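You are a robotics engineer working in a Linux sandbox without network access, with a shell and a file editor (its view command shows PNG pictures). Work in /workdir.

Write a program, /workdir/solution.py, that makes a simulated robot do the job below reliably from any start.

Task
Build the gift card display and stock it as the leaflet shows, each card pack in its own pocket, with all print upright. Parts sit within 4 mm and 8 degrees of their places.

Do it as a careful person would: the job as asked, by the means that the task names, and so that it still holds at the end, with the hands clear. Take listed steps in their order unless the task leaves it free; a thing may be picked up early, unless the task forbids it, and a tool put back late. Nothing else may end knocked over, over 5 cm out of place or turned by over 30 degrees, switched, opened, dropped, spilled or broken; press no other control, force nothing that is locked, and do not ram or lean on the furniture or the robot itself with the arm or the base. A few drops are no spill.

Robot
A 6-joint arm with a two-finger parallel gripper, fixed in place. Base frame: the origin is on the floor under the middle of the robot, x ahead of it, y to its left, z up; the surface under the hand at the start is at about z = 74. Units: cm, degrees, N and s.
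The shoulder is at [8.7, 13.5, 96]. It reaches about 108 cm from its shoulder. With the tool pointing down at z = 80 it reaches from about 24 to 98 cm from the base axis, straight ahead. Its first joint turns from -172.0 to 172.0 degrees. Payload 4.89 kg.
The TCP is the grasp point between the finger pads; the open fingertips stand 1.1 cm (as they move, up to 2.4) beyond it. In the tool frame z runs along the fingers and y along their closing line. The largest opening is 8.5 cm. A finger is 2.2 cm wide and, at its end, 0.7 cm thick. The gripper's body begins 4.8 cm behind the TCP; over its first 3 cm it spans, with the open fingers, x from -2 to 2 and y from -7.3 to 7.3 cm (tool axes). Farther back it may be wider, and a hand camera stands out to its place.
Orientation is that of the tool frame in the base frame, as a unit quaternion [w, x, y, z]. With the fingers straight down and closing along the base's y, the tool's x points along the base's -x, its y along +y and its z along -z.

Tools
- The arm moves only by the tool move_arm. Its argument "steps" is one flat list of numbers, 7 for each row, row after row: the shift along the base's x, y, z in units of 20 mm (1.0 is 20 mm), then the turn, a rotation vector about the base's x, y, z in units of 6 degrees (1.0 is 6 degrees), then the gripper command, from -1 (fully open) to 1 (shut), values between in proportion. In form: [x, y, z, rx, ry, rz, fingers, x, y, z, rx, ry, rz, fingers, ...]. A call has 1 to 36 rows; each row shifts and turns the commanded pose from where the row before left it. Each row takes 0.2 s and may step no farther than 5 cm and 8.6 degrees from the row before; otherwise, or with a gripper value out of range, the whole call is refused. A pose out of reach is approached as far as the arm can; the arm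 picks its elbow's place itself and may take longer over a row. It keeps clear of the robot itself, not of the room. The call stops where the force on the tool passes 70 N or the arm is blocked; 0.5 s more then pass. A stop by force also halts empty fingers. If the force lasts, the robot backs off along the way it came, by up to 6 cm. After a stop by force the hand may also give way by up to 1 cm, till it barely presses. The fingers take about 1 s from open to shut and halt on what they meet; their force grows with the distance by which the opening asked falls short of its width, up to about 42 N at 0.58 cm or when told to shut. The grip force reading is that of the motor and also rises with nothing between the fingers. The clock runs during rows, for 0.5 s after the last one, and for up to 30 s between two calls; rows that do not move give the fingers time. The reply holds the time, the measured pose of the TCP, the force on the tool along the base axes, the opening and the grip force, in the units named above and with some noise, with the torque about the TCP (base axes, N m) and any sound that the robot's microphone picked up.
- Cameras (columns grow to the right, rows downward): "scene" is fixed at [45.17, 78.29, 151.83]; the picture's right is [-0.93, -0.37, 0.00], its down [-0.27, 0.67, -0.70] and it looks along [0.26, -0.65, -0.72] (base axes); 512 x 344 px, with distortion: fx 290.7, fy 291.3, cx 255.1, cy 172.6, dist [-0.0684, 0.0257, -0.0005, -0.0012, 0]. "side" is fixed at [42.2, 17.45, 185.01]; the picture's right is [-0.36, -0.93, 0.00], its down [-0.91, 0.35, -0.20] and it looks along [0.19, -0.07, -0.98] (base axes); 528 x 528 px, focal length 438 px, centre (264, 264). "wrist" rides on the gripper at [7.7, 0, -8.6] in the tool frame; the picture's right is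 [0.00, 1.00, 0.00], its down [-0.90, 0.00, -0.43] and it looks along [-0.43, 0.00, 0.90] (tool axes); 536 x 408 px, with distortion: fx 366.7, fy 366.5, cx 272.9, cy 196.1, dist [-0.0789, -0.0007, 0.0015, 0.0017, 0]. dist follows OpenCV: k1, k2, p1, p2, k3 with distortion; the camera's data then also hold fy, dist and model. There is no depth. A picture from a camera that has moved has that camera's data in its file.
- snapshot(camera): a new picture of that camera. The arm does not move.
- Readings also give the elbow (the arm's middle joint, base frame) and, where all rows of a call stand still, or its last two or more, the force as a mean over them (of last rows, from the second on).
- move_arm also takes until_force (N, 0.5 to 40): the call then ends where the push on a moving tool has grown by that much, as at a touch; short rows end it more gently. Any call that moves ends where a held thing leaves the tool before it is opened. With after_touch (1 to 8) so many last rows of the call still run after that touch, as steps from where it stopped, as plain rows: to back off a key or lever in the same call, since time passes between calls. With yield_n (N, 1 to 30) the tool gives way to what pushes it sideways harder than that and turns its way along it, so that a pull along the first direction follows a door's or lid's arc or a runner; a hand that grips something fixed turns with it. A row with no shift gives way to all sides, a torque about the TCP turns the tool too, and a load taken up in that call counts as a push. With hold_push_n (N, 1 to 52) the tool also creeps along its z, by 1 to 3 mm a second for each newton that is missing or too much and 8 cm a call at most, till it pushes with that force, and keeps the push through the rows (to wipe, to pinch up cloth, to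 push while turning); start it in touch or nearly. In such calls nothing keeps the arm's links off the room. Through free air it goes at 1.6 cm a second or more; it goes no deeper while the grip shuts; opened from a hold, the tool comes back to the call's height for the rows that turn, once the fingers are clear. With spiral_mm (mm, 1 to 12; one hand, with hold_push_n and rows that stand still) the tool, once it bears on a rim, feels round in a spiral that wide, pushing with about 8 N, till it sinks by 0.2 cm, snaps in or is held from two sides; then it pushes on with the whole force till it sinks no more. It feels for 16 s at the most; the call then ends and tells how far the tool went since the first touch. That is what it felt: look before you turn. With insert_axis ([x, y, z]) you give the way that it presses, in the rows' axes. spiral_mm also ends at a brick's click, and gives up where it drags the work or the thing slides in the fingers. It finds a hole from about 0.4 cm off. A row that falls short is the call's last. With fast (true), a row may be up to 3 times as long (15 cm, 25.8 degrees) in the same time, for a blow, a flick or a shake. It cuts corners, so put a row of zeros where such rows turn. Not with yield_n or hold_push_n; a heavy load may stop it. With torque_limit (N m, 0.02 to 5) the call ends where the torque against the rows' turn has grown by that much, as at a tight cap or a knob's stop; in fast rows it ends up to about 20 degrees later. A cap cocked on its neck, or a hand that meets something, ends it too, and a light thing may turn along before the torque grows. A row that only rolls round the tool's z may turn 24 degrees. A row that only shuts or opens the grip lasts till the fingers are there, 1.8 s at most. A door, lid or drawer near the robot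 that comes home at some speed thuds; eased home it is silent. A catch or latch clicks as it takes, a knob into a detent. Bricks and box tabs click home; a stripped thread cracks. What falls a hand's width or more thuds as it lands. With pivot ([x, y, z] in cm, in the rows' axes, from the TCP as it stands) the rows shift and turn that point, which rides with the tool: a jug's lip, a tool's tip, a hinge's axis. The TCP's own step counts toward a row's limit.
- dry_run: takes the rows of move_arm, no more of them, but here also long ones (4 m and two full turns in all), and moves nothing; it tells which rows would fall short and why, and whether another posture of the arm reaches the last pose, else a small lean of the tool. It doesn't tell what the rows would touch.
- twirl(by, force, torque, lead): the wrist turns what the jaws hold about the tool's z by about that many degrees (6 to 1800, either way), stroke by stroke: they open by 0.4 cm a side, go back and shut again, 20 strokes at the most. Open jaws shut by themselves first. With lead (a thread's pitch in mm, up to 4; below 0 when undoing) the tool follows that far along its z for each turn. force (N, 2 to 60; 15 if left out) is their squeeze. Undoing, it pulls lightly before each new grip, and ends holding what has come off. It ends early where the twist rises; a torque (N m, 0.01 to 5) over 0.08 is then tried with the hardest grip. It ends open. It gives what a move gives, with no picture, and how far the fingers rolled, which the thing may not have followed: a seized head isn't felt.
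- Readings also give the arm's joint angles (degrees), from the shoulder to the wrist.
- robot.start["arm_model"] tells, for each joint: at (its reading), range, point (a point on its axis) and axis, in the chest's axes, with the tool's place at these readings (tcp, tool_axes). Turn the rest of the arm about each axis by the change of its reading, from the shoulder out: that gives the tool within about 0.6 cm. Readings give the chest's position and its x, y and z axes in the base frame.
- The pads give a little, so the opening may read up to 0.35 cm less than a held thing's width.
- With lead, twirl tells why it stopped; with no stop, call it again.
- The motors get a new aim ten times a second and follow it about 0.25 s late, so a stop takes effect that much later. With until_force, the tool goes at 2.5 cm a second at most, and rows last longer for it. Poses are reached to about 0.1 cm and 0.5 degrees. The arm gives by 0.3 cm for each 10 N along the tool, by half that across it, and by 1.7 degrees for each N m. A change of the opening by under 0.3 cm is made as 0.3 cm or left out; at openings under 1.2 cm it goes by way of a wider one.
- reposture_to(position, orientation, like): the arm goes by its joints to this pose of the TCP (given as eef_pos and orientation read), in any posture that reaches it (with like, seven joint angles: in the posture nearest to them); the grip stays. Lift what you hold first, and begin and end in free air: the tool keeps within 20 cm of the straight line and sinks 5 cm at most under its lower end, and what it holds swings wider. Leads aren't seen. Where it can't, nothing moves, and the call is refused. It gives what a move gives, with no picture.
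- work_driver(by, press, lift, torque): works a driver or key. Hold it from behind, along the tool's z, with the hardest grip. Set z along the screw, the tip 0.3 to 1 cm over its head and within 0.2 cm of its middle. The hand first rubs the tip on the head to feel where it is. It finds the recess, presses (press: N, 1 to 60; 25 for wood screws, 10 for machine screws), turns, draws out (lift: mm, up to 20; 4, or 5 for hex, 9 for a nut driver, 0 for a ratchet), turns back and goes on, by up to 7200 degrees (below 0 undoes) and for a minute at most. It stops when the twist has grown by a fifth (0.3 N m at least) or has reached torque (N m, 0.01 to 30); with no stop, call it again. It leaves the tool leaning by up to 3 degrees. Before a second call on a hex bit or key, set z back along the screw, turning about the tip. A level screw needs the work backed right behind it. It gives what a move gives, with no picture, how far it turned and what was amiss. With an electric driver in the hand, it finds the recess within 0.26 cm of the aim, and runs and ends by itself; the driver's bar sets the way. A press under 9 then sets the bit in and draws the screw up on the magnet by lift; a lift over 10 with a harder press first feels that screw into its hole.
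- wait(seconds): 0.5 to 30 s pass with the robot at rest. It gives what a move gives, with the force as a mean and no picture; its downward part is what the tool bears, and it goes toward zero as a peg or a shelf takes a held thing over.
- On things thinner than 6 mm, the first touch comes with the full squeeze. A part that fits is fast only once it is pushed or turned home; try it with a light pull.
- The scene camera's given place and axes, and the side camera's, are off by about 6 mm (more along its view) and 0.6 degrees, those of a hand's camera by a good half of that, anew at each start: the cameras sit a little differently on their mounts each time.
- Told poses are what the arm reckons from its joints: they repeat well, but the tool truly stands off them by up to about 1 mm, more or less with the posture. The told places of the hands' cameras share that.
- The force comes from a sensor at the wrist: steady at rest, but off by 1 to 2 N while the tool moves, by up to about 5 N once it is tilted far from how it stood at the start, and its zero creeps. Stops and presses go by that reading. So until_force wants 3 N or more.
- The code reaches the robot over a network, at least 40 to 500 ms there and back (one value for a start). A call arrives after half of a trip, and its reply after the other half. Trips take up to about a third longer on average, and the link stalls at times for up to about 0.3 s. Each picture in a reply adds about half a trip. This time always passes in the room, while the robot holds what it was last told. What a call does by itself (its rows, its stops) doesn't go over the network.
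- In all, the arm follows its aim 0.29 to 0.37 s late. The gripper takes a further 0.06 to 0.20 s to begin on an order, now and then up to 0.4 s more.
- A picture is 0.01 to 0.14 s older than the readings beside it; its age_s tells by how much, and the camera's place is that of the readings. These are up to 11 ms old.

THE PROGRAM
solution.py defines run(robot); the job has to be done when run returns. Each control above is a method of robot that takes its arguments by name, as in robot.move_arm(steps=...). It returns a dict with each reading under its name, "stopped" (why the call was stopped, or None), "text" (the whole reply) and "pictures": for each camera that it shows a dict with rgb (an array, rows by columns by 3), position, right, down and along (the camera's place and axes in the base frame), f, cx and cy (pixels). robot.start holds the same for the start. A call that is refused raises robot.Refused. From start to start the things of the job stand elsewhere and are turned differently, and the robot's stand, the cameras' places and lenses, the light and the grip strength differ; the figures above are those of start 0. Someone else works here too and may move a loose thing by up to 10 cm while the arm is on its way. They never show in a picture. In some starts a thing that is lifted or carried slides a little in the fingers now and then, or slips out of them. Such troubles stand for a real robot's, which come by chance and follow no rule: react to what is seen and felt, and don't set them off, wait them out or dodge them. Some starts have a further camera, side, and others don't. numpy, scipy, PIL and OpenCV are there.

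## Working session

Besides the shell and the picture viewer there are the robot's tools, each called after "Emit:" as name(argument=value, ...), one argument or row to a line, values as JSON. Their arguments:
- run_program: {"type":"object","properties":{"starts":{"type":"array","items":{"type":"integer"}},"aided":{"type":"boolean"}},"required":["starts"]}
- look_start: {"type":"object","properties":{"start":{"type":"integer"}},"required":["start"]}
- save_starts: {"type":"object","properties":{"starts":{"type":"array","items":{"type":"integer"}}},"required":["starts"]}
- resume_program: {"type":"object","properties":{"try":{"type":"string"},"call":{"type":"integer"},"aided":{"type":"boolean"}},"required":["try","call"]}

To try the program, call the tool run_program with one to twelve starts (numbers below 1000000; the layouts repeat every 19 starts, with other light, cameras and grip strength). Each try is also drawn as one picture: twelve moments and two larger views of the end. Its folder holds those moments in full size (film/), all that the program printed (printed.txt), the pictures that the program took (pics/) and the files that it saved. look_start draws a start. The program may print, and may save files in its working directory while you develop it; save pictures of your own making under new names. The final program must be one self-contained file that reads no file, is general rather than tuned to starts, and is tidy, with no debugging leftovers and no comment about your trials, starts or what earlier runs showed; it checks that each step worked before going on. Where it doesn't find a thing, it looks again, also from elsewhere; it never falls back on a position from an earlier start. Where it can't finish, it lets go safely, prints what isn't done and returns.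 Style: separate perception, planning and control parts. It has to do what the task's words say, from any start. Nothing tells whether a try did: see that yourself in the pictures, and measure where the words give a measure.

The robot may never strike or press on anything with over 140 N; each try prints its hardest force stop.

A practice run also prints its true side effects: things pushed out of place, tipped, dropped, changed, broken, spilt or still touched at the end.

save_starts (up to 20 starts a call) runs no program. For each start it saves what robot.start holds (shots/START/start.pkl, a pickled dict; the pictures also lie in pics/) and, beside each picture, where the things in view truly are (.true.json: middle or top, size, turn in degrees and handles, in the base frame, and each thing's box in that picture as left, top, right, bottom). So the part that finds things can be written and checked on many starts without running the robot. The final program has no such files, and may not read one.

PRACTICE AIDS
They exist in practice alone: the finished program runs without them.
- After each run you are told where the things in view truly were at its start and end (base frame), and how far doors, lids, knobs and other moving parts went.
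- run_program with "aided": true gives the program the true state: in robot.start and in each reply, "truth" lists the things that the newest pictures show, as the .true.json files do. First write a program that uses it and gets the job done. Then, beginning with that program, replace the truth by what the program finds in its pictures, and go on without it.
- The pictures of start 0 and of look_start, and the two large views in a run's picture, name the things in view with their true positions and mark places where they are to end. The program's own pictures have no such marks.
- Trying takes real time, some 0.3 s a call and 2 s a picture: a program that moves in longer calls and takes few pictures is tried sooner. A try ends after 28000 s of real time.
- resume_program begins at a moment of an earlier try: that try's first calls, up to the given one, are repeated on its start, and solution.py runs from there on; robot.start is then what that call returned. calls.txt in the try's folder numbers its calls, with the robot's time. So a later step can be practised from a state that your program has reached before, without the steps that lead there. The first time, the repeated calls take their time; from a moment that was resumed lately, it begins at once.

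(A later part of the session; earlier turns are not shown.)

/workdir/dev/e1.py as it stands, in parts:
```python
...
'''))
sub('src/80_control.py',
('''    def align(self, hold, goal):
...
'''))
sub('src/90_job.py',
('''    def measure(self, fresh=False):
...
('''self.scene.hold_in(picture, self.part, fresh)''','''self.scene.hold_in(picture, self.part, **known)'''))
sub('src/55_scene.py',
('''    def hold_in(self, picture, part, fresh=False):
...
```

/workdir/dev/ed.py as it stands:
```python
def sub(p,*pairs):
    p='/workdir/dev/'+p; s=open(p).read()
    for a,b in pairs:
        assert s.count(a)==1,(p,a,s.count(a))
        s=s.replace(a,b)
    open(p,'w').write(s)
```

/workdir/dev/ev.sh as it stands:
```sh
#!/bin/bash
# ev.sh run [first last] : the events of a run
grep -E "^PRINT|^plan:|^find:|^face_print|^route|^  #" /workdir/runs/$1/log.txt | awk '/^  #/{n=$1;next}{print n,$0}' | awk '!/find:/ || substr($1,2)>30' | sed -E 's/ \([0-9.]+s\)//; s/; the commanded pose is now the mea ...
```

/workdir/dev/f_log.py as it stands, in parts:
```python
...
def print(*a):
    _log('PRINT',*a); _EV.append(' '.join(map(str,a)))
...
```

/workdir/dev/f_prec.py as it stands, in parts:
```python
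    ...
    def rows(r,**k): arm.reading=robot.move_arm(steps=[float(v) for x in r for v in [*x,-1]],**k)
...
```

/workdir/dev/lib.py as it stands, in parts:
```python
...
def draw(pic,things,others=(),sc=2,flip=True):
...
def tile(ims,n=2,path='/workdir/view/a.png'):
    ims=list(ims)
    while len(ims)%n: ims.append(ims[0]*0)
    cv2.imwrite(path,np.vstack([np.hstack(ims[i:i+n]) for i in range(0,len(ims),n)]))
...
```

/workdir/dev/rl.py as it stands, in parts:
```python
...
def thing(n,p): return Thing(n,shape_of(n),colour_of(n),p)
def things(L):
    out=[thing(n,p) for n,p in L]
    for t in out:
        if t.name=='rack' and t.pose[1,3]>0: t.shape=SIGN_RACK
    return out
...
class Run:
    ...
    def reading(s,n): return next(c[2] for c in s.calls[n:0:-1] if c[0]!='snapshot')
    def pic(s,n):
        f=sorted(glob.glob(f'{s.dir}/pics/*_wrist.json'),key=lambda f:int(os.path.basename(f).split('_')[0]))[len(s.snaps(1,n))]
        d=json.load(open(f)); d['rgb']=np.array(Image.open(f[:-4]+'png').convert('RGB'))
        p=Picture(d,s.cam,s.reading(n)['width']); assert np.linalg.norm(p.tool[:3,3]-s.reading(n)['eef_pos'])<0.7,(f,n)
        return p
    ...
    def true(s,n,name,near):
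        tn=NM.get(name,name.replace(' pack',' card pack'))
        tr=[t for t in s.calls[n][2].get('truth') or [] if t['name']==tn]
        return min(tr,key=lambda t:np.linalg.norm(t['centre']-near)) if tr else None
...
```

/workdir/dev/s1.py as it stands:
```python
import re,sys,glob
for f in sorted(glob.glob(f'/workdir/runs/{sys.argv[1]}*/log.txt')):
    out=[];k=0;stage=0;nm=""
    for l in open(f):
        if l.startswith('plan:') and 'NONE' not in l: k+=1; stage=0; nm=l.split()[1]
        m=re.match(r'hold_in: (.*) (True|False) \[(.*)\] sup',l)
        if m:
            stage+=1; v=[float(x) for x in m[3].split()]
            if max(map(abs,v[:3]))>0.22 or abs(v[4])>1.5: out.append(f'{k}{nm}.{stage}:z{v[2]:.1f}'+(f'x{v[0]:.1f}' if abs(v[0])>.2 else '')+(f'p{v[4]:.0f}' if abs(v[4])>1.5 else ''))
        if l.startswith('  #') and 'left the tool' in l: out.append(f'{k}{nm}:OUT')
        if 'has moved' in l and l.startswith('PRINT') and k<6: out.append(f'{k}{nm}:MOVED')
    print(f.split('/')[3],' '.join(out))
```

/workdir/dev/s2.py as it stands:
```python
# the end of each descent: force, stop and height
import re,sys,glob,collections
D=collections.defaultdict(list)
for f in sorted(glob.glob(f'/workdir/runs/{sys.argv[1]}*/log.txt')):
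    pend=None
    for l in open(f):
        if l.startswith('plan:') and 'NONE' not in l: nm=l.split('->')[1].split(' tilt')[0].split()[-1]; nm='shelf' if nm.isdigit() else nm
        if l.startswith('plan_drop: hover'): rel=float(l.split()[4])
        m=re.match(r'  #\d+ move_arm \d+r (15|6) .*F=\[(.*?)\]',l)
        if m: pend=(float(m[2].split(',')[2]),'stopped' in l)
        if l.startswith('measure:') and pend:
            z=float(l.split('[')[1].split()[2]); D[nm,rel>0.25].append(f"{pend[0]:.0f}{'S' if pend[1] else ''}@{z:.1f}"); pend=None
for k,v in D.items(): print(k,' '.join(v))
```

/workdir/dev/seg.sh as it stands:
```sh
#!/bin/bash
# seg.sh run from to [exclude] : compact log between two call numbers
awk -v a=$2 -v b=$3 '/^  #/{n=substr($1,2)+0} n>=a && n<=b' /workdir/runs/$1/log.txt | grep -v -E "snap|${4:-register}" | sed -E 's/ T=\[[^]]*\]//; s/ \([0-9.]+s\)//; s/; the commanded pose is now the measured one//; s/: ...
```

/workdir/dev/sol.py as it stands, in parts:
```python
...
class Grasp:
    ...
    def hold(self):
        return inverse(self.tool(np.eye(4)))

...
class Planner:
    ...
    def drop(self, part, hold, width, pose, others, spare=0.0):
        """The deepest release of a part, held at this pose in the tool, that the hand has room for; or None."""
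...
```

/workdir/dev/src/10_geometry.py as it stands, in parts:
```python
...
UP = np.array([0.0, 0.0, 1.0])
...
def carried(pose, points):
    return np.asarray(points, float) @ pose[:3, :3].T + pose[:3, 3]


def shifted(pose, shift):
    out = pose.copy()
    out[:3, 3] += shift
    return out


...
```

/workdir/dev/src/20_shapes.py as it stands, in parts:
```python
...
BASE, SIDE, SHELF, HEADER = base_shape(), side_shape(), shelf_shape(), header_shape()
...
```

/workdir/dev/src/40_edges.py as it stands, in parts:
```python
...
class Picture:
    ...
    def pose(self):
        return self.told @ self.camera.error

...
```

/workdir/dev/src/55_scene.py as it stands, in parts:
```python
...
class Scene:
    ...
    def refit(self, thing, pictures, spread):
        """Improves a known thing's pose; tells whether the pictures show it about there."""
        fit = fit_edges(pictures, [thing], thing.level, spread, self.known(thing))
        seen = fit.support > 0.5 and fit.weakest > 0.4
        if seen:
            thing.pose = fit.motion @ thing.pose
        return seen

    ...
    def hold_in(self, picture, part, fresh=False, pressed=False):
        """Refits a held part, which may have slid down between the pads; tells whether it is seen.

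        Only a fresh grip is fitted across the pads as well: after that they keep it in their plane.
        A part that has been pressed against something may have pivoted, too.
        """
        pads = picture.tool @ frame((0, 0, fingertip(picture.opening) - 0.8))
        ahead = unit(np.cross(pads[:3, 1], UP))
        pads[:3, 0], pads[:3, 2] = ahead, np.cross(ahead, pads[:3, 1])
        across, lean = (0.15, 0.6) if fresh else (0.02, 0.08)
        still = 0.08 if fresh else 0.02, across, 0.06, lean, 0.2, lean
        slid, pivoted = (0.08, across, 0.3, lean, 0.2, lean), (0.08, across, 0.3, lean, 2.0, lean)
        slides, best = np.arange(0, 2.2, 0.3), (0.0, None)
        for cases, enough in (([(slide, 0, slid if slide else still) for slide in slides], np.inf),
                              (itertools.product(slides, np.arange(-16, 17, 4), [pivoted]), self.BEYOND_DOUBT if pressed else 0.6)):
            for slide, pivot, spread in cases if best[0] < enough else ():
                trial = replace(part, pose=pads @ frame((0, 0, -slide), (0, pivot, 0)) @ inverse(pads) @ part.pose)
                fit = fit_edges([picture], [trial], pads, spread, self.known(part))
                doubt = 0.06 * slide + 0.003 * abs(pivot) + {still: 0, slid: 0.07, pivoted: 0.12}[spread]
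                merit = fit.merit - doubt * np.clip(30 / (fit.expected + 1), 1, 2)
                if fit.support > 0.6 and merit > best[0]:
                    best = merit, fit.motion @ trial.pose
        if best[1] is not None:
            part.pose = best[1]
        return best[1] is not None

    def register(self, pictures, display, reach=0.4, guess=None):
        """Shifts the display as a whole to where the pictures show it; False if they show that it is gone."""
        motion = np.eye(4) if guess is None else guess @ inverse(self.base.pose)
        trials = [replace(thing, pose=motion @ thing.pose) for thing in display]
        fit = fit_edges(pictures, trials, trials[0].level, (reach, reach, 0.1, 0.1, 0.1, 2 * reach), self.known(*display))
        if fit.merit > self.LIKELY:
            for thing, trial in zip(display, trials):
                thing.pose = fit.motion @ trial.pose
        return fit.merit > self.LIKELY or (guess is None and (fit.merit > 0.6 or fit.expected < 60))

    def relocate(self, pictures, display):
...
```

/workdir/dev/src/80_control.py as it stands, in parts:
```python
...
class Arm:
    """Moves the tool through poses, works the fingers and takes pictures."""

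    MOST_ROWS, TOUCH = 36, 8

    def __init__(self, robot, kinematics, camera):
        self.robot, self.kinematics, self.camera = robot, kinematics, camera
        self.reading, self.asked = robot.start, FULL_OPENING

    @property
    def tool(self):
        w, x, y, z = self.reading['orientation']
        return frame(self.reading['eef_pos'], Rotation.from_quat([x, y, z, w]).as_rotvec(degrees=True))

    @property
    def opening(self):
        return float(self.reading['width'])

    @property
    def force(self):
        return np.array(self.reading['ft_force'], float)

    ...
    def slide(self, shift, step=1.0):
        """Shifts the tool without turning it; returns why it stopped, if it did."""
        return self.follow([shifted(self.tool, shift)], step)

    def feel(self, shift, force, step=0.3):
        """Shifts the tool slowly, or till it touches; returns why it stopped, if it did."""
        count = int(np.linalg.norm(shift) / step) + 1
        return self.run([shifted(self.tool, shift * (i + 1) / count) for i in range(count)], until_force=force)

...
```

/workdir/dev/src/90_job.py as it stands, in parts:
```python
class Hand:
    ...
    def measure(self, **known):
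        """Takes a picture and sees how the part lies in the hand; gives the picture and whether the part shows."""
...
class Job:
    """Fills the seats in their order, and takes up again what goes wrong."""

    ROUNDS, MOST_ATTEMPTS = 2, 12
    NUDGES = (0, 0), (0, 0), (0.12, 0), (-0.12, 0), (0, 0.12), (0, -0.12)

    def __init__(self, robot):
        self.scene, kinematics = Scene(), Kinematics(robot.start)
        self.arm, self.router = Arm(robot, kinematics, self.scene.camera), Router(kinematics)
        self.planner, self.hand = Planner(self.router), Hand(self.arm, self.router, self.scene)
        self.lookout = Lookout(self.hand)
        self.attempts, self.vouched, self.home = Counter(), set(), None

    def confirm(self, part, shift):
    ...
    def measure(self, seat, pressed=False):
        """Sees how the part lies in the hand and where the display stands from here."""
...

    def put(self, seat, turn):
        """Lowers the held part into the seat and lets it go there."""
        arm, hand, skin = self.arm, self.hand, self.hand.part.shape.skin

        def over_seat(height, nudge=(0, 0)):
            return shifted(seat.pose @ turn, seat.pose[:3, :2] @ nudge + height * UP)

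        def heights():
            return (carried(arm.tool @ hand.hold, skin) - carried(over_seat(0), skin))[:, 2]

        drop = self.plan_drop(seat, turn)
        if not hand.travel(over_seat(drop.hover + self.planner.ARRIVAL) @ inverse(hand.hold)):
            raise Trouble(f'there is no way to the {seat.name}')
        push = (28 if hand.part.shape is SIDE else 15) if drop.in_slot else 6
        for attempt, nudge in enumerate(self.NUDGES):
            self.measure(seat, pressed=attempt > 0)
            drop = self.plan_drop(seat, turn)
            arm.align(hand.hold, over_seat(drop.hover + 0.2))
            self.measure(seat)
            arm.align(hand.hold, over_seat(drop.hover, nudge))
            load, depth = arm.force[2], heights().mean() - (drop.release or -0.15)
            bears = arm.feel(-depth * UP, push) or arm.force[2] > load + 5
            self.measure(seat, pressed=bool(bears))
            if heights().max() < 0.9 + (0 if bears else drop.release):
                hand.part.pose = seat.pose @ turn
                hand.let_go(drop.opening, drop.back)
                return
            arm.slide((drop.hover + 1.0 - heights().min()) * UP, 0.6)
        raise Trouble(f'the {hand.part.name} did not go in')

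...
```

```bash
cd /workdir/dev; for r in 59 61 66 68 70 73; do echo == $r; ./ev.sh 016_start$r | grep -B1 -A2 -E "PRINT" | grep -v "built and" | grep -v '^--' | cut -c1-125; done; python s1.py 016; python s2.py 016 | grep -E "side|header|strip"; python s2.py 016 | grep -oE "[-0-9]+S@[0-9.-]+" | tr '\n' ' '
```

```text
== 59
#338 plan: strip -> strip tilt 1 tips [-2. 0. -3.7 -0. -0. -180. ] roll 2
#368 PRINT the strip is not in its seat.
#378 plan: strip -> strip tilt 7 tips [5.5 0. -3.7 0. 0. 0. ] roll 0
== 61
#48 plan: side -> right side tilt 45 tips [-1.6 0. -7.9 0. -45. 0. ] roll 0
#111 PRINT the side did not go in.
#125 plan: side -> right side tilt 8 tips [-1.6 0. -7.9 0. 0. 0. ] roll 0
#147 plan: shelf -> shelf 1 tilt 0 tips [-0. 0. -1.2 0. 0. 0. ] roll 0
#149 PRINT the shelf has moved.
#159 plan: shelf -> shelf 1 tilt 0 tips [-0. 0. -1.2 -0. -0. -180. ] roll 0
#186 plan: shelf -> shelf 2 tilt 0 tips [-0. 0. -1.2 -0. -0. -180. ] roll 0
#289 plan: purple -> purple tilt 0 tips [-0. 0. -3.8 -0. -0. -180. ] roll 0
#299 PRINT the arm stopped on its way: stopped in row 6: the held thing left the tool.
#310 find: purple at [91.7 -9.9 77.8] up [0.3 0.0 0.9] sup 0.8 weak 0.8 n43
#310 plan: purple -> purple tilt 4 tips [2.6 0. -3.8 -23.4 0. -178.4] roll 0
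#384 plan: red -> red tilt 0 tips [-0. 0. -3.8 -0. -0. -180. ] roll 0
#394 PRINT the arm stopped on its way: stopped in row 8: the held thing left the tool.
#405 find: red at [73.8 -38.2 76.6] up [0. 0. 1.] sup 0.9 weak 0.8 n11
#405 plan: red -> red tilt 0 tips [-0. 0. -3.8 0. 0. 0. ] roll 0
#415 PRINT the arm stopped on its way: stopped in row 8: the held thing left the tool.
#426 find: red at [73.3 -33.7 74.7] up [-0. 1. 0.] sup 0.8 weak 0.8 n5
#426 face_print: red up [-0. 1. 0.]
#510 plan: strip -> strip tilt 2 tips [-2. 0. -3.7 -0. -0. -180. ] roll 0
== 66
#200 plan: purple -> purple tilt 0 tips [-0. 0. -3.8 0. 0. 0. ] roll 0
#202 PRINT the purple has moved.
#212 plan: purple -> purple tilt 0 tips [-0. 0. -3.8 -0. -0. -180. ] roll 0
#237 plan: pink -> pink tilt 0 tips [-0. 0. -3.8 -0. -0. -180. ] roll 0
#340 plan: strip -> strip tilt 1 tips [-2. 0. -3.7 -0. -0. -180. ] roll 0
== 68
#78 plan: shelf -> shelf 1 tilt 0 tips [-0. 0. -1.2 -0. -0. -180. ] roll 0
#83 PRINT the shelf has moved.
#93 find: shelf at [39.9 2.4 75.6] up [-0. -0. 1.] sup 0.8 weak 0.8 n21
#93 plan: shelf -> shelf 1 tilt 0 tips [-0. 0. -1.2 -0. -0. -180. ] roll 0
#283 plan: red -> red tilt 0 tips [-0. 0. -3.8 0. 0. 0. ] roll 0
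#293 PRINT the arm stopped on its way: stopped in row 16: the held thing left the tool.
#304 find: red at [57.4 -26.7 76.7 ] up [0. 0. 1.] sup 0.9 weak 0.9 n11
#304 plan: red -> red tilt 0 tips [-0. 0. -3.8 0. 0. 0. ] roll 0
#330 plan: header -> header tilt 2 tips [5.2 0. -7.6 0. 0. 0. ] roll 0
#340 PRINT the arm stopped on its way: stopped in row 7: the held thing left the tool.
#351 find: header at [82.7 28.8 79.7] up [-0. 0.0 1. ] sup 0.8 weak 0.8 n17
#351 plan: header -> header tilt 4 tips [5.2 0. -7.6 0. 0. 0. ] roll 0
#375 plan: strip -> strip tilt 1 tips [-2. 0. -3.7 -0. -0. -180. ] roll 0
== 70
#115 plan: shelf -> shelf 3 tilt 0 tips [-0. 0. -1.2 0. 0. 0. ] roll 0
#125 PRINT the arm stopped on its way: stopped in row 7: the held thing left the tool.
#136 plan: shelf -> shelf 3 tilt 0 tips [-0. 0. -1.2 -0. -0. -180. ] roll 0
#159 plan: orange -> orange tilt 15 tips [-0. 0. -3.8 -23.4 0. -178.4] roll 0
#182 plan: blue -> blue tilt 0 tips [-0. 0. -3.8 -0. -0. -180. ] roll 0
#192 PRINT the arm stopped on its way: stopped in row 10: the held thing left the tool.
#203 plan: blue -> blue tilt 0 tips [-0. 0. -3.8 0. 0. 0. ] roll 0
#230 plan: purple -> purple tilt 0 tips [-0. 0. -3.8 0. 0. 0. ] roll 0
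#349 plan: strip -> strip tilt 1 tips [-2. 0. -3.7 -0. -0. -180. ] roll 0
#359 PRINT the arm stopped on its way: stopped in row 6: the held thing left the tool.
#370 find: strip at [88.1 35.4 76.8] up [0. 0. 1.] sup 0.8 weak 0.8 n5
#370 plan: strip -> strip tilt 0 tips [2. 0. -3.7 0. 0. 0. ] roll 0
== 73
#249 plan: pink -> pink tilt 0 tips [-0. 0. -3.8 -0. -0. -180. ] roll 0
#259 PRINT the arm stopped on its way: stopped in row 7: the held thing left the tool.
#270 plan: pink -> pink tilt 0 tips [-0. 0. -3.8 0. 0. 0. ] roll 0
#292 plan: green -> green tilt 0 tips [-0. 0. -3.8 -0. -0. -180. ] roll 0
#317 plan: red -> red tilt 0 tips [-0. 0. -3.8 0. 0. 0. ] roll 0
#327 PRINT the arm stopped on its way: stopped in row 6: the held thing left the tool.
#338 find: red at [52.5 -13.6 74.8] up [-0. 1. 0.] sup 0.9 weak 0.9 n6
#338 face_print: red up [0. 1. -0.]
#420 plan: strip -> strip tilt 1 tips [-2. 0. -3.7 -0. -0. -180. ] roll 0
016_start59 2side.4:z0.4x0.6p-7 13strip.2:z-0.1x0.3p-4
016_start60 12header.2:z-0.3
016_start61 2side.7:z-0.0x0.3p-3 2side.13:z-0.0x0.9p-6 2side.19:z-0.1x0.9p-7 4shelf:MOVED 5shelf.2:z-0.5 10purple:OUT 14red:OUT 15red:OUT
016_start63 
016_start65 12header.2:z-0.8x0.3p-2
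016_start66 
016_start68 3shelf:MOVED 11green.2:z-0.6 12red:OUT 14header:OUT
016_start69 
016_start70 3shelf.2:z-0.2 5shelf:OUT 8blue:OUT 15strip:OUT 16strip.4:z-0.6
016_start73 6orange.4:z-0.5 9pink:OUT 11green.1:z-0.2 12red:OUT
('header', False) -2@-0.0 -0@-0.2 3@-0.1 2@-0.0 0@-0.2 -0@-0.1 3@-0.0 3@0.0 0@-0.1 -1@-0.1
('strip', True) -0@1.4 -0@1.5 -1@1.3 1@1.2 -0@1.2 -0@1.4 3@1.7 0@1.2 0@1.2 0@0.7 -1@1.2
0S@1.9 0S@1.9 -0S@1.9 0S@0.1 
```

```bash
cd /workdir/dev; ./seg.sh 016_start61 58 125 'plan_drop|register|[0-9]r 8 ' | cut -c1-120 | head -64
```

```text
 #58 33r p=[78.0, -18.02, 88.92] F=[2.6, -2.6, -1.8] w=0.8 
hold_in: side True [0. 0 0 -0.02 -0.02 0.02] sup 0.79 weak 0.78 of 63 n8
measure: part-seat [0.02 0.14 4.66 0.09 -0.28 -0.03]
hold_in: side True [0. -0.01 0 0 -0.02 0.01] sup 0.77 weak 0.75 of 61 n8
measure: part-seat [-0.03 0.03 2.68 0.1 -0.31 -0.01]
 #65 9r 28 p=[78.15, -18.12, 86.05] F=[2.5, -2.6, 1.4] w=0.8 stopped in row 9 FORCE; the commanded pose now lies on the 
hold_in: side True [0.01 0.01 0 0.01 -0.07 -0.04] sup 0.83 weak 0.84 of 67 n8
measure: part-seat [0.16 0 1.83 -0.27 -1.08 0.4 ]
 #67 6r p=[78.18, -18.11, 87.7] F=[2.5, -1.9, -2.2] w=0.8 
hold_in: side True [0.01 0 0. 0 -0.07 -0.01] sup 0.84 weak 0.84 of 67 n8
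measure: part-seat [-0.02 0.03 3.48 -0.14 0.03 0.39]
hold_in: side True [0.01 0 0.01 0 -0.07 0.01] sup 0.82 weak 0.85 of 66 n8
measure: part-seat [0.01 -0.02 2.64 -0.14 0.02 -0.15]
 #72 9r 28 p=[77.86, -18.15, 85.74] F=[-3.4, -2.2, 3.5] w=0.8 stopped in row 9 FORCE; the commanded pose now lies on the
hold_in: side True [0.35 0.01 -0.02 0.04 -2.71 -0.03] sup 0.86 weak 0.86 of 60 n80
measure: part-seat [0.18 -0.02 1.54 -0.29 -3.95 -0.33]
 #74 7r p=[77.99, -18.14, 88.06] F=[2.7, -2.3, -2.1] w=0.8 
hold_in: side True [0 0 0 -0.01 0.01 0.01] sup 0.78 weak 0.78 of 64 n8
measure: part-seat [0.25 -0.03 3.89 -0.27 -3.84 -0.21]
hold_in: side True [0. 0 0 -0.01 -0.03 0.01] sup 0.83 weak 0.87 of 63 n8
measure: part-seat [-0.04 0.01 2.7 -0.04 0.03 -0.28]
 #79 9r 28 p=[78.49, -18.17, 86.07] F=[2.9, -1.7, 0.3] w=0.8 stopped in row 9 FORCE; the commanded pose now lies on the 
hold_in: side True [0.01 0.01 -0.03 0.01 -0.08 -0.04] sup 0.83 weak 0.86 of 68 n8
measure: part-seat [0.16 -0.01 1.9 -0.22 -0.99 0.15]
 #81 6r p=[78.53, -18.17, 87.63] F=[2.2, -2.3, -2.0] w=0.8 
hold_in: side True [0.01 0 0 0 -0.05 0 ] sup 0.85 weak 0.88 of 67 n8
measure: part-seat [0.03 0.02 3.46 -0.09 0.08 -0.05]
hold_in: side True [0. 0 0 -0.01 -0.03 0 ] sup 0.81 weak 0.86 of 67 n8
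measure: part-seat [-0.07 0.01 2.68 -0.1 0.05 -0.01]
 #87 9r 28 p=[78.38, -18.21, 85.38] F=[-2.7, 0.0, 23.0] w=0.8 
hold_in: side True [0.87 0.03 0 0.07 -6.48 -0.08] sup 0.86 weak 0.84 of 80 n80
measure: part-seat [0.84 -0.02 1.28 -0.18 -7.68 -0.05]
 #89 9r p=[78.49, -18.2, 87.24] F=[2.2, -2.5, -2.0] w=0.8 
hold_in: side True [0.01 -0.01 0.01 -0.02 -0.09 0 ] sup 0.83 weak 0.83 of 84 n8
measure: part-seat [0.77 0.01 3.16 -0.06 -6.51 -0.01]
hold_in: side True [0.01 -0.01 0 -0.01 -0.08 0.03] sup 0.85 weak 0.85 of 76 n8
measure: part-seat [-0.01 0 2.69 -0.04 -0.15 0.08]
 #98 9r 28 p=[78.81, -18.08, 86.19] F=[2.6, -2.0, 2.2] w=0.8 stopped in row 8 FORCE; the commanded pose now lies on the 
hold_in: side True [0. -0.02 0.01 -0.02 -0.01 0.03] sup 0.85 weak 0.86 of 74 n8
measure: part-seat [0.14 0.06 2.1 -0.39 -1.16 0.33]
 #100 6r p=[78.82, -18.04, 87.64] F=[1.3, -1.9, -1.8] w=0.8 
hold_in: side True [0. 0 0 -0.01 -0.02 0 ] sup 0.86 weak 0.86 of 72 n8
measure: part-seat [0.06 0.13 3.51 -0.05 -0.07 0.25]
hold_in: side True [0. 0 0 0 -0.01 0 ] sup 0.85 weak 0.86 of 72 n8
measure: part-seat [-0.07 -0.02 2.61 -0.05 -0.08 0.22]
 #109 9r 28 p=[78.8, -18.3, 85.53] F=[1.4, -1.1, 2.6] w=0.8 stopped in row 9 FORCE; the commanded pose now lies on the r
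hold_in: side True [0.89 0.04 -0.08 0.08 -6.53 -0.08] sup 0.81 weak 0.80 of 82 n80
measure: part-seat [0.99 -0.03 1.35 0.08 -7.49 -0.1 ]
 #111 9r p=[78.86, -18.28, 88.51] F=[1.3, -2.2, -1.9] w=0.8 
put TROUBLE the side did not go in
PRINT Looking again, as the side did not go in.
 #112 2r p=[78.86, -18.28, 88.51] F=[1.7, -2.3, -2.1] w=0.8 
put TROUBLE the hand has no room at the old place of the side
 #113 8r 5 p=[78.84, -18.28, 85.58] F=[1.5, -1.1, -0.2] w=0.8 stopped in row 8 FORCE; the commanded pose now lies on the
 #114 2r p=[78.84, -18.28, 85.59] F=[1.6, -2.1, -0.5] w=1.81 
 #115 7r 12 p=[77.1, -18.38, 88.04] F=[1.6, -2.0, -1.0] w=1.81 
 #116 1r p=[77.11, -18.37, 88.02] F=[1.8, -1.8, -1.0] w=1.81 
 #117 2r p=[77.11, -18.37, 88.02] F=[1.6, -1.9, -1.3] w=8.53 
 #118 8r p=[63.96, -8.18, 97.47] F=[1.2, -1.4, -0.4] w=8.53 
 #120 13r p=[72.88, -28.63, 104.8] F=[0.2, 0.0, 0.2] w=8.53 
 #122 13r p=[67.45, -15.51, 104.8] F=[-0.2, -0.9, 0.1] w=8.53 
 #124 13r p=[78.53, -6.67, 104.81] F=[-0.6, -0.9, 0.6] w=8.53 
find_at: == side None sup 0.65 weak 0.45 of 163 n26
find: side at [78.67 -18.25 83.11] up [0.13 0 0.99] sup 0.84 weak 0.79 of 511 n41
```

```bash
cd /workdir/dev; ./seg.sh 016_start59 347 378 'plan_drop|register|[0-9]r 8 ' | cut -c1-130; echo; ./seg.sh 016_start59 62 74 'plan_drop|register|[0-9]r 8 ' | cut -c1-130; echo; ./seg.sh 016_start66 200 204 | cut -c1-130;  ./seg.sh 016_start61 147 150 | cut -c1-130
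```

```text
hold_in: strip True [0.02 0.04 0 -0.33 0.04 -0.08] sup 0.93 weak 0.95 of 40 n8
take: hold [1.99 -0.04 -6.11 -0.31 -0.52 179.92]
 #348 30r p=[69.01, 5.08, 85.49] F=[-0.3, 0.9, -0.4] w=0.4 
hold_in: strip True [0.35 -0.02 -0.09 0 -3.65 -0.04] sup 0.71 weak 0.70 of 48 n80
measure: part-seat [0.39 -0.08 4.49 0.16 -3.78 -0.23]
hold_in: strip True [0. -0.01 0 -0.02 0.01 0.01] sup 0.87 weak 0.53 of 50 n8
measure: part-seat [-0.04 0.01 2.59 0.05 0.1 -0.27]
 #357 4r 15 p=[69.12, 5.07, 82.27] F=[-0.5, 0.7, -0.4] w=0.4 
hold_in: strip True [0 0.01 0 0 0.01 -0.01] sup 0.94 weak 0.92 of 35 n8
measure: part-seat [-0.04 0.03 1.4 0.02 0.12 -0.31]
 #359 2r p=[69.1, 5.07, 82.18] F=[-0.5, 0.7, 0.2] w=1.28 
 #360 4r 12 p=[69.1, 4.91, 84.22] F=[-0.8, 0.8, -0.3] w=1.28 
put: ok
 #361 10r p=[69.06, 4.91, 99.12] F=[-0.9, 1.4, -0.5] w=1.28 
 #362 2r p=[69.06, 4.91, 99.12] F=[-1.1, 1.2, -0.8] w=8.51 
 #363 17r p=[59.5, 7.01, 97.84] F=[0.5, 1.3, 0.7] w=8.51 
find_at: == strip [-0.47 -0.14 1.3 -3.17 6.55 0.09] sup 0.67 weak 0.68 of 60 n26
 #365 10r p=[62.61, -1.86, 97.87] F=[0.1, 1.8, 0.4] w=8.51 
 #367 17r p=[62.75, 16.11, 97.9] F=[0.7, 0.4, 1.2] w=8.51 
find_at: == strip [-0.49 0.04 0.98 0.65 7.05 0.16] sup 0.86 weak 0.70 of 122 n26
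PRINT Looking again, as the strip is not in its seat.
 #369 1r p=[62.75, 16.1, 97.9] F=[0.8, 0.6, 1.1] w=8.51 
 #370 2r p=[62.75, 16.1, 97.9] F=[0.8, 0.6, 1.0] w=8.51 
 #371 10r p=[63.65, 6.96, 97.78] F=[0.5, 1.7, 1.1] w=8.51 
 #373 16r p=[67.45, -4.35, 104.87] F=[-0.3, 0.9, -0.1] w=8.51 
 #375 13r p=[57.52, 5.85, 104.71] F=[-0.2, 0.8, -0.4] w=8.51 
 #377 13r p=[64.89, 18.06, 104.65] F=[-0.4, 0.4, 0.4] w=8.51 
plan: strip -> strip tilt 7 tips [5.5 0 -3.7 0 0. 0 ] roll 0 open 1.3 back 2.0 lift 2.8

hold_in: side True [0 0 0.02 0.02 -0.01 -0.02] sup 0.94 weak 0.94 of 74 n8
measure: part-seat [-0.04 -0.04 2.61 -0.18 0.12 -0.07]
 #68 9r 28 p=[74.72, -3.07, 82.89] F=[-1.5, 0.3, 1.9] w=0.79 stopped in row 9 FORCE; the commanded pose now lies on the row's line
hold_in: side True [0.59 0 0.39 0.01 -6.69 -0.03] sup 0.91 weak 0.85 of 58 n80
measure: part-seat [0.11 -0.01 0.84 -0.14 -6.54 -0.15]
 #70 9r p=[74.79, -3.06, 86.36] F=[-0.6, 0.8, -0.7] w=0.79 
hold_in: side True [-0.01 0 0.01 0 0.05 -0.01] sup 0.92 weak 0.89 of 61 n8
measure: part-seat [0.15 -0.01 4.29 -0.11 -6.49 -0.14]
hold_in: side True [-0.01 0 0.01 0.01 0.04 -0.01] sup 0.94 weak 0.96 of 61 n8
measure: part-seat [0.01 -0.01 2.56 -0.17 -0.11 -0.11]

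find_at: == blue pack [0.12 0.13 0.06 1.92 -0.01 0.06] sup 0.84 weak 0.81 of 42 n1
plan: purple pack -> purple pack tilt 0 tips [0 0 -3.8 0 0. 0 ] roll 0 open 3.0 back 2.5 lift 1.3
 #201 16r p=[92.2, -13.03, 92.76] F=[0.1, 0.0, 0.4] w=8.53 
refit: purple pack False [0. 0 0. 0 0. 0.] sup 0.73 weak 0.40 of 32 n1
take TROUBLE the purple pack has moved
PRINT Looking again, as the purple pack has moved.
 #203 1r p=[92.2, -13.04, 92.76] F=[-0.3, 0.1, 0.4] w=8.53 
 #204 2r p=[92.2, -13.04, 92.76] F=[-0.2, -0.2, 0.3] w=8.53 
find_at: == side [0.03 -0.06 0.05 -0.27 -0.2 0.02] sup 0.81 weak 0.76 of 135 n1
plan: shelf -> shelf 1 tilt 0 tips [0 0 -1.2 0 0. 0 ] roll 0 open 4.6 back 3.0 lift 1.3
 #148 14r p=[57.02, 24.06, 84.75] F=[-0.4, -0.6, -0.1] w=8.53 
refit: shelf False [0. 0 0. 0 0. 0.] sup 0.83 weak 0.39 of 152 n1
take TROUBLE the shelf has moved
PRINT Looking again, as the shelf has moved.
 #150 1r p=[57.03, 24.04, 84.76] F=[-0.4, -0.3, 0.1] w=8.53 
```

```bash
cd /workdir/dev; cat > s6.py <<'E'
# per descent: estimate before (x,y) -> after (x,y,z,pitch)
import re,sys,glob,numpy as np
for f in sorted(glob.glob(f'/workdir/runs/{sys.argv[1]}*/log.txt')):
    out=[]; pend=False; nm=''
    for l in open(f):
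        if l.startswith('plan:') and 'NONE' not in l:
            nm=l.split('->')[1].split(' tilt')[0]
            if sys.argv[2] in nm: out.append('| t'+l.split('tilt ')[1].split()[0]+('r' if abs(float(l.split('[')[1].split(']')[0].split()[5]))>90 else ''))
        m=re.match(r'  #\d+ move_arm \d+r (15|28) .*p=\[(.*?)\]',l)
        if m: pend=True
        if l.startswith('measure:') and sys.argv[2] in nm:
            v=[float(x) for x in l.split('[')[1].split(']')[0].split()]
            if pend: out.append(f"{last[0]*100:.0f}>{v[0]*100:.0f},{v[1]*100:.0f}"+(f"(z{v[2]:.1f} p{v[4]:.1f})" if v[2]>0.3 else ''))
            last=v
        if l.startswith('measure:'): pend=False
    print(f.split('/')[3][-2:],*out)
E
python s6.py 016 side; python s6.py 012 side; grep -n "SIDE_Y" src_v4/20_shapes.py | head -1; python s6.py 011 side
```

```text
59 | t0 -1>7,-0 | t0 -4>11,-1(z0.8 p-6.5) 1>1,-3
60 | t0 -2>-0,-3 | t0 -3>1,-0
61 | t15 4>9,-1 | t45 -3>16,0(z1.8 p-1.1) 1>18,-2(z1.5 p-4.0) -4>16,-1(z1.9 p-1.0) -7>84,-2(z1.3 p-7.7) -1>14,6(z2.1 p-1.2) -7>99,-3(z1.4 p-7.5) | t8 -5>-10,-1
63 | t0 4>8,-1 | t1 1>1,-0
65 | t0 2>2,-1 | t0 5>3,1
66 | t0 -1>7,2 | t0 -2>-8,0
68 | t0 13>-1,2 | t0 -5>-7,-1
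69 | t0 -3>0,-1 | t30 -1>3,-2
70 | t0 2>4,-2 | t0 -4>1,-1
73 | t0 0>4,1(z1.6 p-1.0) 5>2,2 | t0 8>-3,-2
40 | t0 2>0,-0 | t0 1>-1,1
46 | t0 4>3,-1(z1.7 p0.0) 6>2,-1(z1.6 p-0.1) -5>6,-2(z1.6 p-0.1) 2>-14,-1(z1.4 p3.0) 9>1,1 | t0 1>3,-2
52 | t0 4>-2,-1 | t0 | t38 -7>-8,9
55 | t0 -6>10,2 | t0 -2>-1,-2
65:SIDE_X, SIDE_Y, STRIP_Y = 10.1, 0.76, -8.4
40 | t0 -1>-5,-2(z1.4 p-0.2) 3>-7,2(z1.4 p-0.2) 0>-2,4(z1.6 p-0.3) 4>1,-4 | t0 5>4,-2
43 | t0 6>-15,1(z1.6 p0.1) -1>-10,-2(z1.6 p-0.1) 3>7,7(z1.7 p-0.2) -3>5,-9 | t0 1>2,-6
44 | t0 0>7,-3 | t0 -4>2,-5
46 | t0 2>-1,-2(z1.7 p0.1) -1>3,3 | t0 -0>5,-1
47 | t0 4>5,-0 | t0 -4>-4,0(z1.6 p-0.2) 1>3,0
48 | t0 2>2,-2 | t0 6>3,2
50 | t0 -6>3,-2 | t30 10>8,-2
52 | t0 -6>50,-4(z1.0 p-0.6) -6>-95,-3(z1.1 p7.5) 2>3,8 | t0 -4>1,2
53 | t0 4>6,-2 | t0 -2>-2,-1
54 | t0 1>7,-1 | t0 1>3,-1
```

```bash
cd /workdir/dev; cat > t26.py <<'E'
from rl import *
ims=[]
for a in sys.argv[1:]:
    r,n=a.split(':'); n=int(n); R=Run(r)
    f=next(f for f in R.fits if f[0]==n and f[1] in('hold','refit')); pic=R.pic(n); oth=things(f[4])
    was=thing(f[2],f[7]); t=R.true(n,f[2],was.middle); print(a,f[2],was.middle,was.heights,t and {k:t[k] for k in('centre','foot_top_z','yaw')})
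    ims.append(draw(pic,[was],oth,sc=1.5 if len(sys.argv)>2 else 2) if 0 else draw(pic,[was],oth))
tile([cv2.resize(i,None,fx=0.7,fy=0.7,interpolation=cv2.INTER_AREA) for i in ims],2)
E
OMP_NUM_THREADS=1 python t26.py 016_start59:349 016_start66:202 016_start61:149 016_start61:64
```

```text
016_start59:349 strip [69.109  7.037 81.683] (np.float64(5.337929981590506), np.float64(10.02745376179891)) {'centre': [69.0, 7.0, 81.6], 'foot_top_z': [79.2, 83.9], 'yaw': -90.0}
016_start66:202 purple pack [ 92.177 -13.146  76.697] (np.float64(0.016381587563699895), np.float64(5.3777901234663545)) {'centre': [92.1, -13.0, 76.7], 'foot_top_z': [74.0, 79.4], 'yaw': -113.0}
016_start61:149 shelf [56.942 24.016 75.687] (np.float64(0.083260204245164), np.float64(3.290216513257775)) {'centre': [56.9, 24.2, 75.6], 'foot_top_z': [74.0, 77.2], 'yaw': 67.0}Traceback (most recent call last):
  File "/workdir/dev/t26.py", line 5, in <module>
    f=next(f for f in R.fits if f[0]==n and f[1] in('hold','refit')); pic=R.pic(n); oth=things(f[4])
StopIteration
```

```bash
cd /workdir/dev; OMP_NUM_THREADS=1 python t26.py 016_start59:349 016_start66:202 016_start61:149 016_start61:66 | cut -c1-60
```

```text
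016_start59:349 strip [69.109  7.037 81.683] (np.float64(5.3
016_start66:202 purple pack [ 92.177 -13.146  76.697] (np.fl
016_start61:149 shelf [56.942 24.016 75.687] (np.float64(0.0
016_start61:66 side [ 78.347 -18.24   83.901] (np.float64(2.
```

View /workdir/view/a.png

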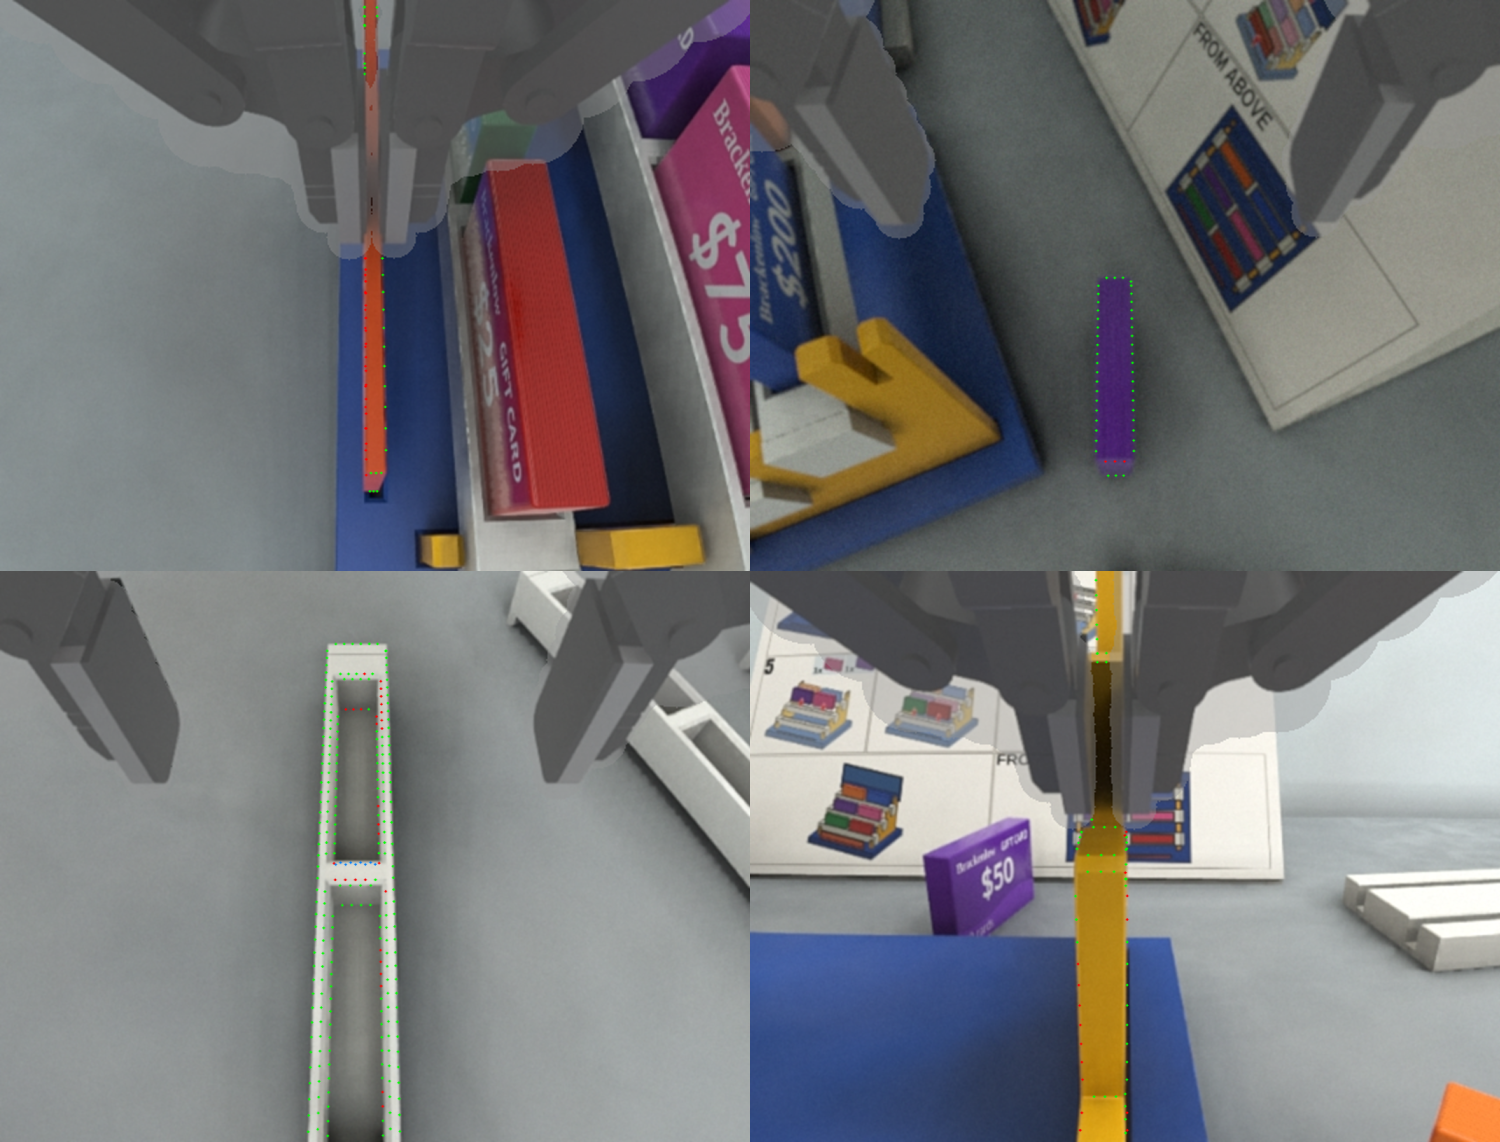

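```bash
cd /workdir/dev; grep -E "^register" ../runs/016_start61/log.txt | sed -n 4,10p | cut -c1-100; cat > x1.py <<'E'
import numpy as np
def run(robot):
    def mv(rows,**k):
        return robot.move_arm(steps=[float(v) for row in rows for v in (row[0]/2,row[1]/2,row[2]/2,0,0,0,1)],**k)
    r=robot.wait(seconds=0.5); F0=np.array(r['ft_force']); T0=np.array(r['ft_torque']); goal=r['eef_pos'][2]-2.75
    for i in range(6):
        d=goal-r['eef_pos'][2]; n=int(abs(d)/0.3)+1
        r=mv([(0,0,d/n)]*n,until_force=12); print('down',r['eef_pos'],np.round(r['ft_force']-F0,1),bool(r['stopped']))
        if not r['stopped']: break
        r=mv([(0,0,-0.35),(0,0,0),(0,0,0)]); F=r['ft_force']-F0; T=100*(r['ft_torque']-T0); zc=76.5-r['eef_pos'][2]
        xc=(zc*F[0]-T[1])/max(F[2],1); yc=(T[0]+zc*F[1])/max(F[2],1)
        print('  press',r['eef_pos'],F.round(1),T.round(),round(xc,1),round(yc,1))
        if F[2]>3: r=mv([(0,0,0.3),(-0.12*np.sign(xc+1.6),0,0),(0,0,0)])
E
cp x1.py ../solution.py
```

```text
register: True [-0.07  0.08 -0.05 -0.03  0.01 -0.03] sup 0.85 weak 0.80 of 128 n1 (0.1s)
register: True [ 0.01 -0.05  0.01  0.   -0.    0.12] sup 0.77 weak 0.70 of 27 n1 (0.0s)
register: True [-0.    0.1  -0.02 -0.    0.01  0.01] sup 0.88 weak 0.89 of 28 n1 (0.0s)
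register: True [ 0.04  0.02 -0.03 -0.    0.   -0.03] sup 0.93 weak 0.91 of 29 n1 (0.0s)
register: True [-0.   -0.   -0.02 -0.    0.    0.01] sup 0.93 weak 0.92 of 28 n1 (0.0s)
register: True [-0.01  0.03 -0.    0.    0.    0.02] sup 0.88 weak 0.89 of 22 n1 (0.0s)
register: True [ 0.01  0.11 -0.02  0.    0.02  0.1 ] sup 0.90 weak 0.90 of 25 n1 (0.0s)
```

Emit:
resume_program(
  try="016_start61",
  call=64,
  aided=true,
)

```text
start 61: the program ran to its end; ended at 182 s after 8 calls; force stops 0; side effects: gift side1 is still touched; picture: runs/017_start61/film.png
truly, at the start (base frame, cm): stepped side middle [90.9, -39.3, 81.9], turned -84.0 degrees; stepped side middle [95.9, -38.7, 81.9], turned -84.0 degrees; card shelf middle [56.9, 24.2, 75.6], turned 67.0 degrees; card shelf middle [73.0, 25.3, 75.6], turned 92.0 degrees; card shelf middle [82.8, 17.5, 75.6], turned -93.0 degrees; green card pack middle [56.0, -29.0, 76.7], turned 98.0 degrees; red card pack middle [73.9, -37.5, 76.7], turned 4.0 degrees; purple card pack middle [94.1, -10.6, 76.7], turned -16.0 degrees; pink card pack middle [76.6, -51.8, 76.7], turned -107.0 degrees; orange card pack middle [71.6, -27.9, 76.7], turned -128.0 degrees; blue card pack middle [61.0, -42.1, 76.7], turned -4.0 degrees; orange strip middle [90.2, 19.9, 76.8], turned -96.0 degrees; header sign middle [94.5, 19.4, 79.8], turned -96.0 degrees
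truly, at the end (base frame, cm): stepped side middle [78.3, 2.1, 82.1], turned 0.0 degrees; stepped side middle [78.2, -18.1, 82.2], turned 0.0 degrees; card shelf middle [56.9, 24.2, 75.6], turned 67.0 degrees; card shelf middle [73.0, 25.3, 75.6], turned 92.0 degrees; card shelf middle [82.8, 17.5, 75.6], turned -93.0 degrees; green card pack middle [56.0, -29.0, 76.7], turned 98.0 degrees; red card pack middle [73.9, -37.5, 76.7], turned 4.0 degrees; purple card pack middle [94.1, -10.6, 76.7], turned -16.0 degrees; pink card pack middle [76.6, -51.8, 76.7], turned -107.0 degrees; orange card pack middle [71.6, -27.9, 76.7], turned -128.0 degrees; blue card pack middle [61.0, -42.1, 76.7], turned -4.0 degrees; orange strip middle [90.2, 19.9, 76.8], turned -96.0 degrees; header sign middle [94.5, 19.4, 79.8], turned -96.0 degrees; display base middle [77.5, -8.0, 75.3], turned -90.0 degrees; side rack middle [93.4, -39.0, 75.0], turned -84.0 degrees; leaflet middle [110.5, -8.8, 87.3], turned -91.0 degrees
down [78.16, -18.13, 86.1] [0.1 0.3 1.9] True
  press [78.11, -18.14, 86.06] [-2.   0.5  8. ] [  8. -45.  -4.] 8.0 0.4
down [78.01, -18.12, 86.06] [ 0.4 -0.6  2. ] True
  press [77.98, -18.09, 86.04] [-3.7 -0.2  7.5] [  1. -48.  -5.] 11.1 0.4
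down [78.02, -18.13, 84.32] [-0.2  0.2 10.5] False
```

```bash
cd /workdir/dev; cat > e2.py <<'E'
from ed import sub
sub('src/80_control.py',
('''    @property
    def force(self):
        return np.array(self.reading['ft_force'], float)
''','''    @property
    def load(self):
        """The force on the tool (N) and the torque about the TCP (N cm), as two rows."""
        return np.array([self.reading['ft_force'], self.reading['ft_torque']], float) * [[1], [100]]
'''))
sub('src/90_job.py',
('''    NUDGES = (0, 0), (0, 0), (0.12, 0), (-0.12, 0), (0, 0.12), (0, -0.12)
''','''    NUDGES = (0, 0), (0, 0), (0, 0.12), (0, -0.12)
'''),
('''    def put(self, seat, turn):
        """Lowers the held part into the seat and lets it go there."""
        arm, hand, skin = self.arm, self.hand, self.hand.part.shape.skin

        def over_seat(height, nudge=(0, 0)):
            return shifted(seat.pose @ turn, seat.pose[:3, :2] @ nudge + height * UP)

        def heights():
            return (carried(arm.tool @ hand.hold, skin) - carried(over_seat(0), skin))[:, 2]

''','''    def heights(self, seat, turn):
        """How high the points of the held part are over where they belong."""
        skin = self.hand.part.shape.skin
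        return (carried(self.arm.tool @ self.hand.hold, skin) - carried(seat.pose @ turn, skin))[:, 2]

    def ease(self, seat, idle):
        """Presses a caught part lightly to feel where it rests, and shifts it away from there."""
        arm, axes = self.arm, seat.pose[:3, :3]
        arm.slide(-0.35 * UP)
        force, torque = (arm.load - idle) @ axes
        if force[2] > 3:
            moment = torque - np.cross(arm.tool[:3, :3] @ self.hand.hold[:3, 3] @ axes, force)
            away = np.clip([4 * moment[1] / self.hand.part.shape.size[0], 3 * force[1]] / force[2], -1, 1)
            arm.slide(0.3 * UP + 0.12 * axes[:, :2] @ away)

    def lower(self, seat, turn, drop):
        """Lowers the held part from over its seat; tells whether it gets deep enough to be let go."""
        arm, idle = self.arm, self.arm.load
        for _ in range(4):
            depth = self.heights(seat, turn).mean() - (drop.release or -0.15)
            bears = bool(arm.feel(-depth * UP, 15 if drop.in_slot else 6) or (arm.load - idle)[0, 2] > 5)
            self.measure(seat, pressed=bears)
            heights = self.heights(seat, turn)
            if heights.max() < 0.9 + (0 if bears else drop.release):
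                return True
            if not (bears and drop.in_slot) or np.ptp(heights) > 0.7:
                break
            self.ease(seat, idle)
        return False

    def put(self, seat, turn):
        """Brings the held part into the seat and lets it go there."""
        arm, hand = self.arm, self.hand

        def over_seat(height, nudge=(0, 0)):
            return shifted(seat.pose @ turn, seat.pose[:3, :2] @ nudge + height * UP)

'''),
('''        push = (28 if hand.part.shape is SIDE else 15) if drop.in_slot else 6
''',''),
('''            load, depth = arm.force[2], heights().mean() - (drop.release or -0.15)
            bears = arm.feel(-depth * UP, push) or arm.force[2] > load + 5
            self.measure(seat, pressed=bool(bears))
            if heights().max() < 0.9 + (0 if bears else drop.release):
''','''            if self.lower(seat, turn, drop):
'''),
('''heights().min()) * UP, 0.6)''','''self.heights(seat, turn).min()) * UP, 0.6)'''))
sub('src/55_scene.py',
('''        for cases, enough in (([(slide, 0, slid if slide else still) for slide in slides], np.inf),
                              (itertools.product(slides, np.arange(-16, 17, 4), [pivoted]), self.BEYOND_DOUBT if pressed else 0.6)):
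''','''        straight = [(slide, 0, slid if slide else still) for slide in slides]
        aslant = itertools.product(slides, np.arange(-16, 17, 4), [pivoted])
        for cases, enough in ((straight, np.inf), (aslant, self.BEYOND_DOUBT if pressed else 0.5 * fresh)):
'''),
('''fit.weakest > 0.4''','''fit.weakest > 0.33'''),
('''        if fit.merit > self.LIKELY:
            for thing, trial in zip(display, trials):
                thing.pose = fit.motion @ trial.pose
        return fit.merit > self.LIKELY or (guess is None and (fit.merit > 0.6 or fit.expected < 60))
''','''        in_view = fit.expected > 50
        if in_view and fit.merit > self.LIKELY:
            for thing, trial in zip(display, trials):
                thing.pose = fit.motion @ trial.pose
            return True
        return guess is None and (fit.merit > 0.6 or not in_view)
'''))
E
PYTHONPATH=. python e2.py; python build.py f_log.py; cat ../runs/016*/log.txt | grep -E "^register" | sed -E 's/.* of ([0-9]+) .*/\1/' | sort -n | awk '{a[NR]=$1} END{print a[1],a[int(NR*.02)],a[int(NR*.05)],a[int(NR*.1)],a[int(NR*.25)],a[int(NR*.5)],NR}'; for r in 68:340 70:359; do ./seg.sh 016_start${r%:*} $((${r#*:}-3)) $((${r#*:}+1)) | cut -c1-130; done
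```

```text
2040 lines
20 21 25 29 161 352 583
 #337 2r p=[81.68, 32.79, 84.52] F=[-0.7, 0.8, 0.6] w=0.39 
 #338 7r p=[81.69, 32.81, 86.85] F=[-0.5, 0.3, -0.9] w=0.39 
hold_in: header True [-0.02 -0.09 0 -0.09 -0.02 0.05] sup 0.89 weak 0.94 of 29 n8
take: hold [5.24 -0.09 -10. -0.09 -0.25 0.05]
plan_drop: hover 3.8 rel 0.0 open 1.3 back 4.0
 #340 24r p=[81.71, 32.83, 100.13] F=[-0.4, 0.4, 0.1] w=0.0 stopped in row 7: the held thing left the tool
put TROUBLE the arm stopped on its way: stopped in row 7: the held thing left the tool
PRINT Looking again, as the arm stopped on its way: stopped in row 7: the held thing left the tool.
 #341 2r p=[81.7, 32.83, 100.15] F=[-0.5, 0.6, 0.2] w=0.0 
 #356 2r p=[87.81, 33.9, 80.72] F=[-0.7, 1.3, 0.7] w=0.39 
 #357 7r p=[87.79, 33.88, 82.96] F=[-0.1, 1.4, -0.8] w=0.39 
hold_in: strip True [-0.06 0 0. -0.43 0.01 0.09] sup 0.90 weak 0.90 of 34 n8
take: hold [2.07 0 -6.13 0.24 0.67 -179.91]
plan_drop: hover 2.4 rel 1.3 open 1.3 back 2.0
 #359 30r p=[86.91, 33.48, 93.91] F=[0.0, 0.8, 0.1] w=0.0 stopped in row 6: the held thing left the tool
put TROUBLE the arm stopped on its way: stopped in row 6: the held thing left the tool
PRINT Looking again, as the arm stopped on its way: stopped in row 6: the held thing left the tool.
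 #360 2r p=[86.9, 33.5, 93.91] F=[-0.1, 1.3, 0.1] w=0.0 
```

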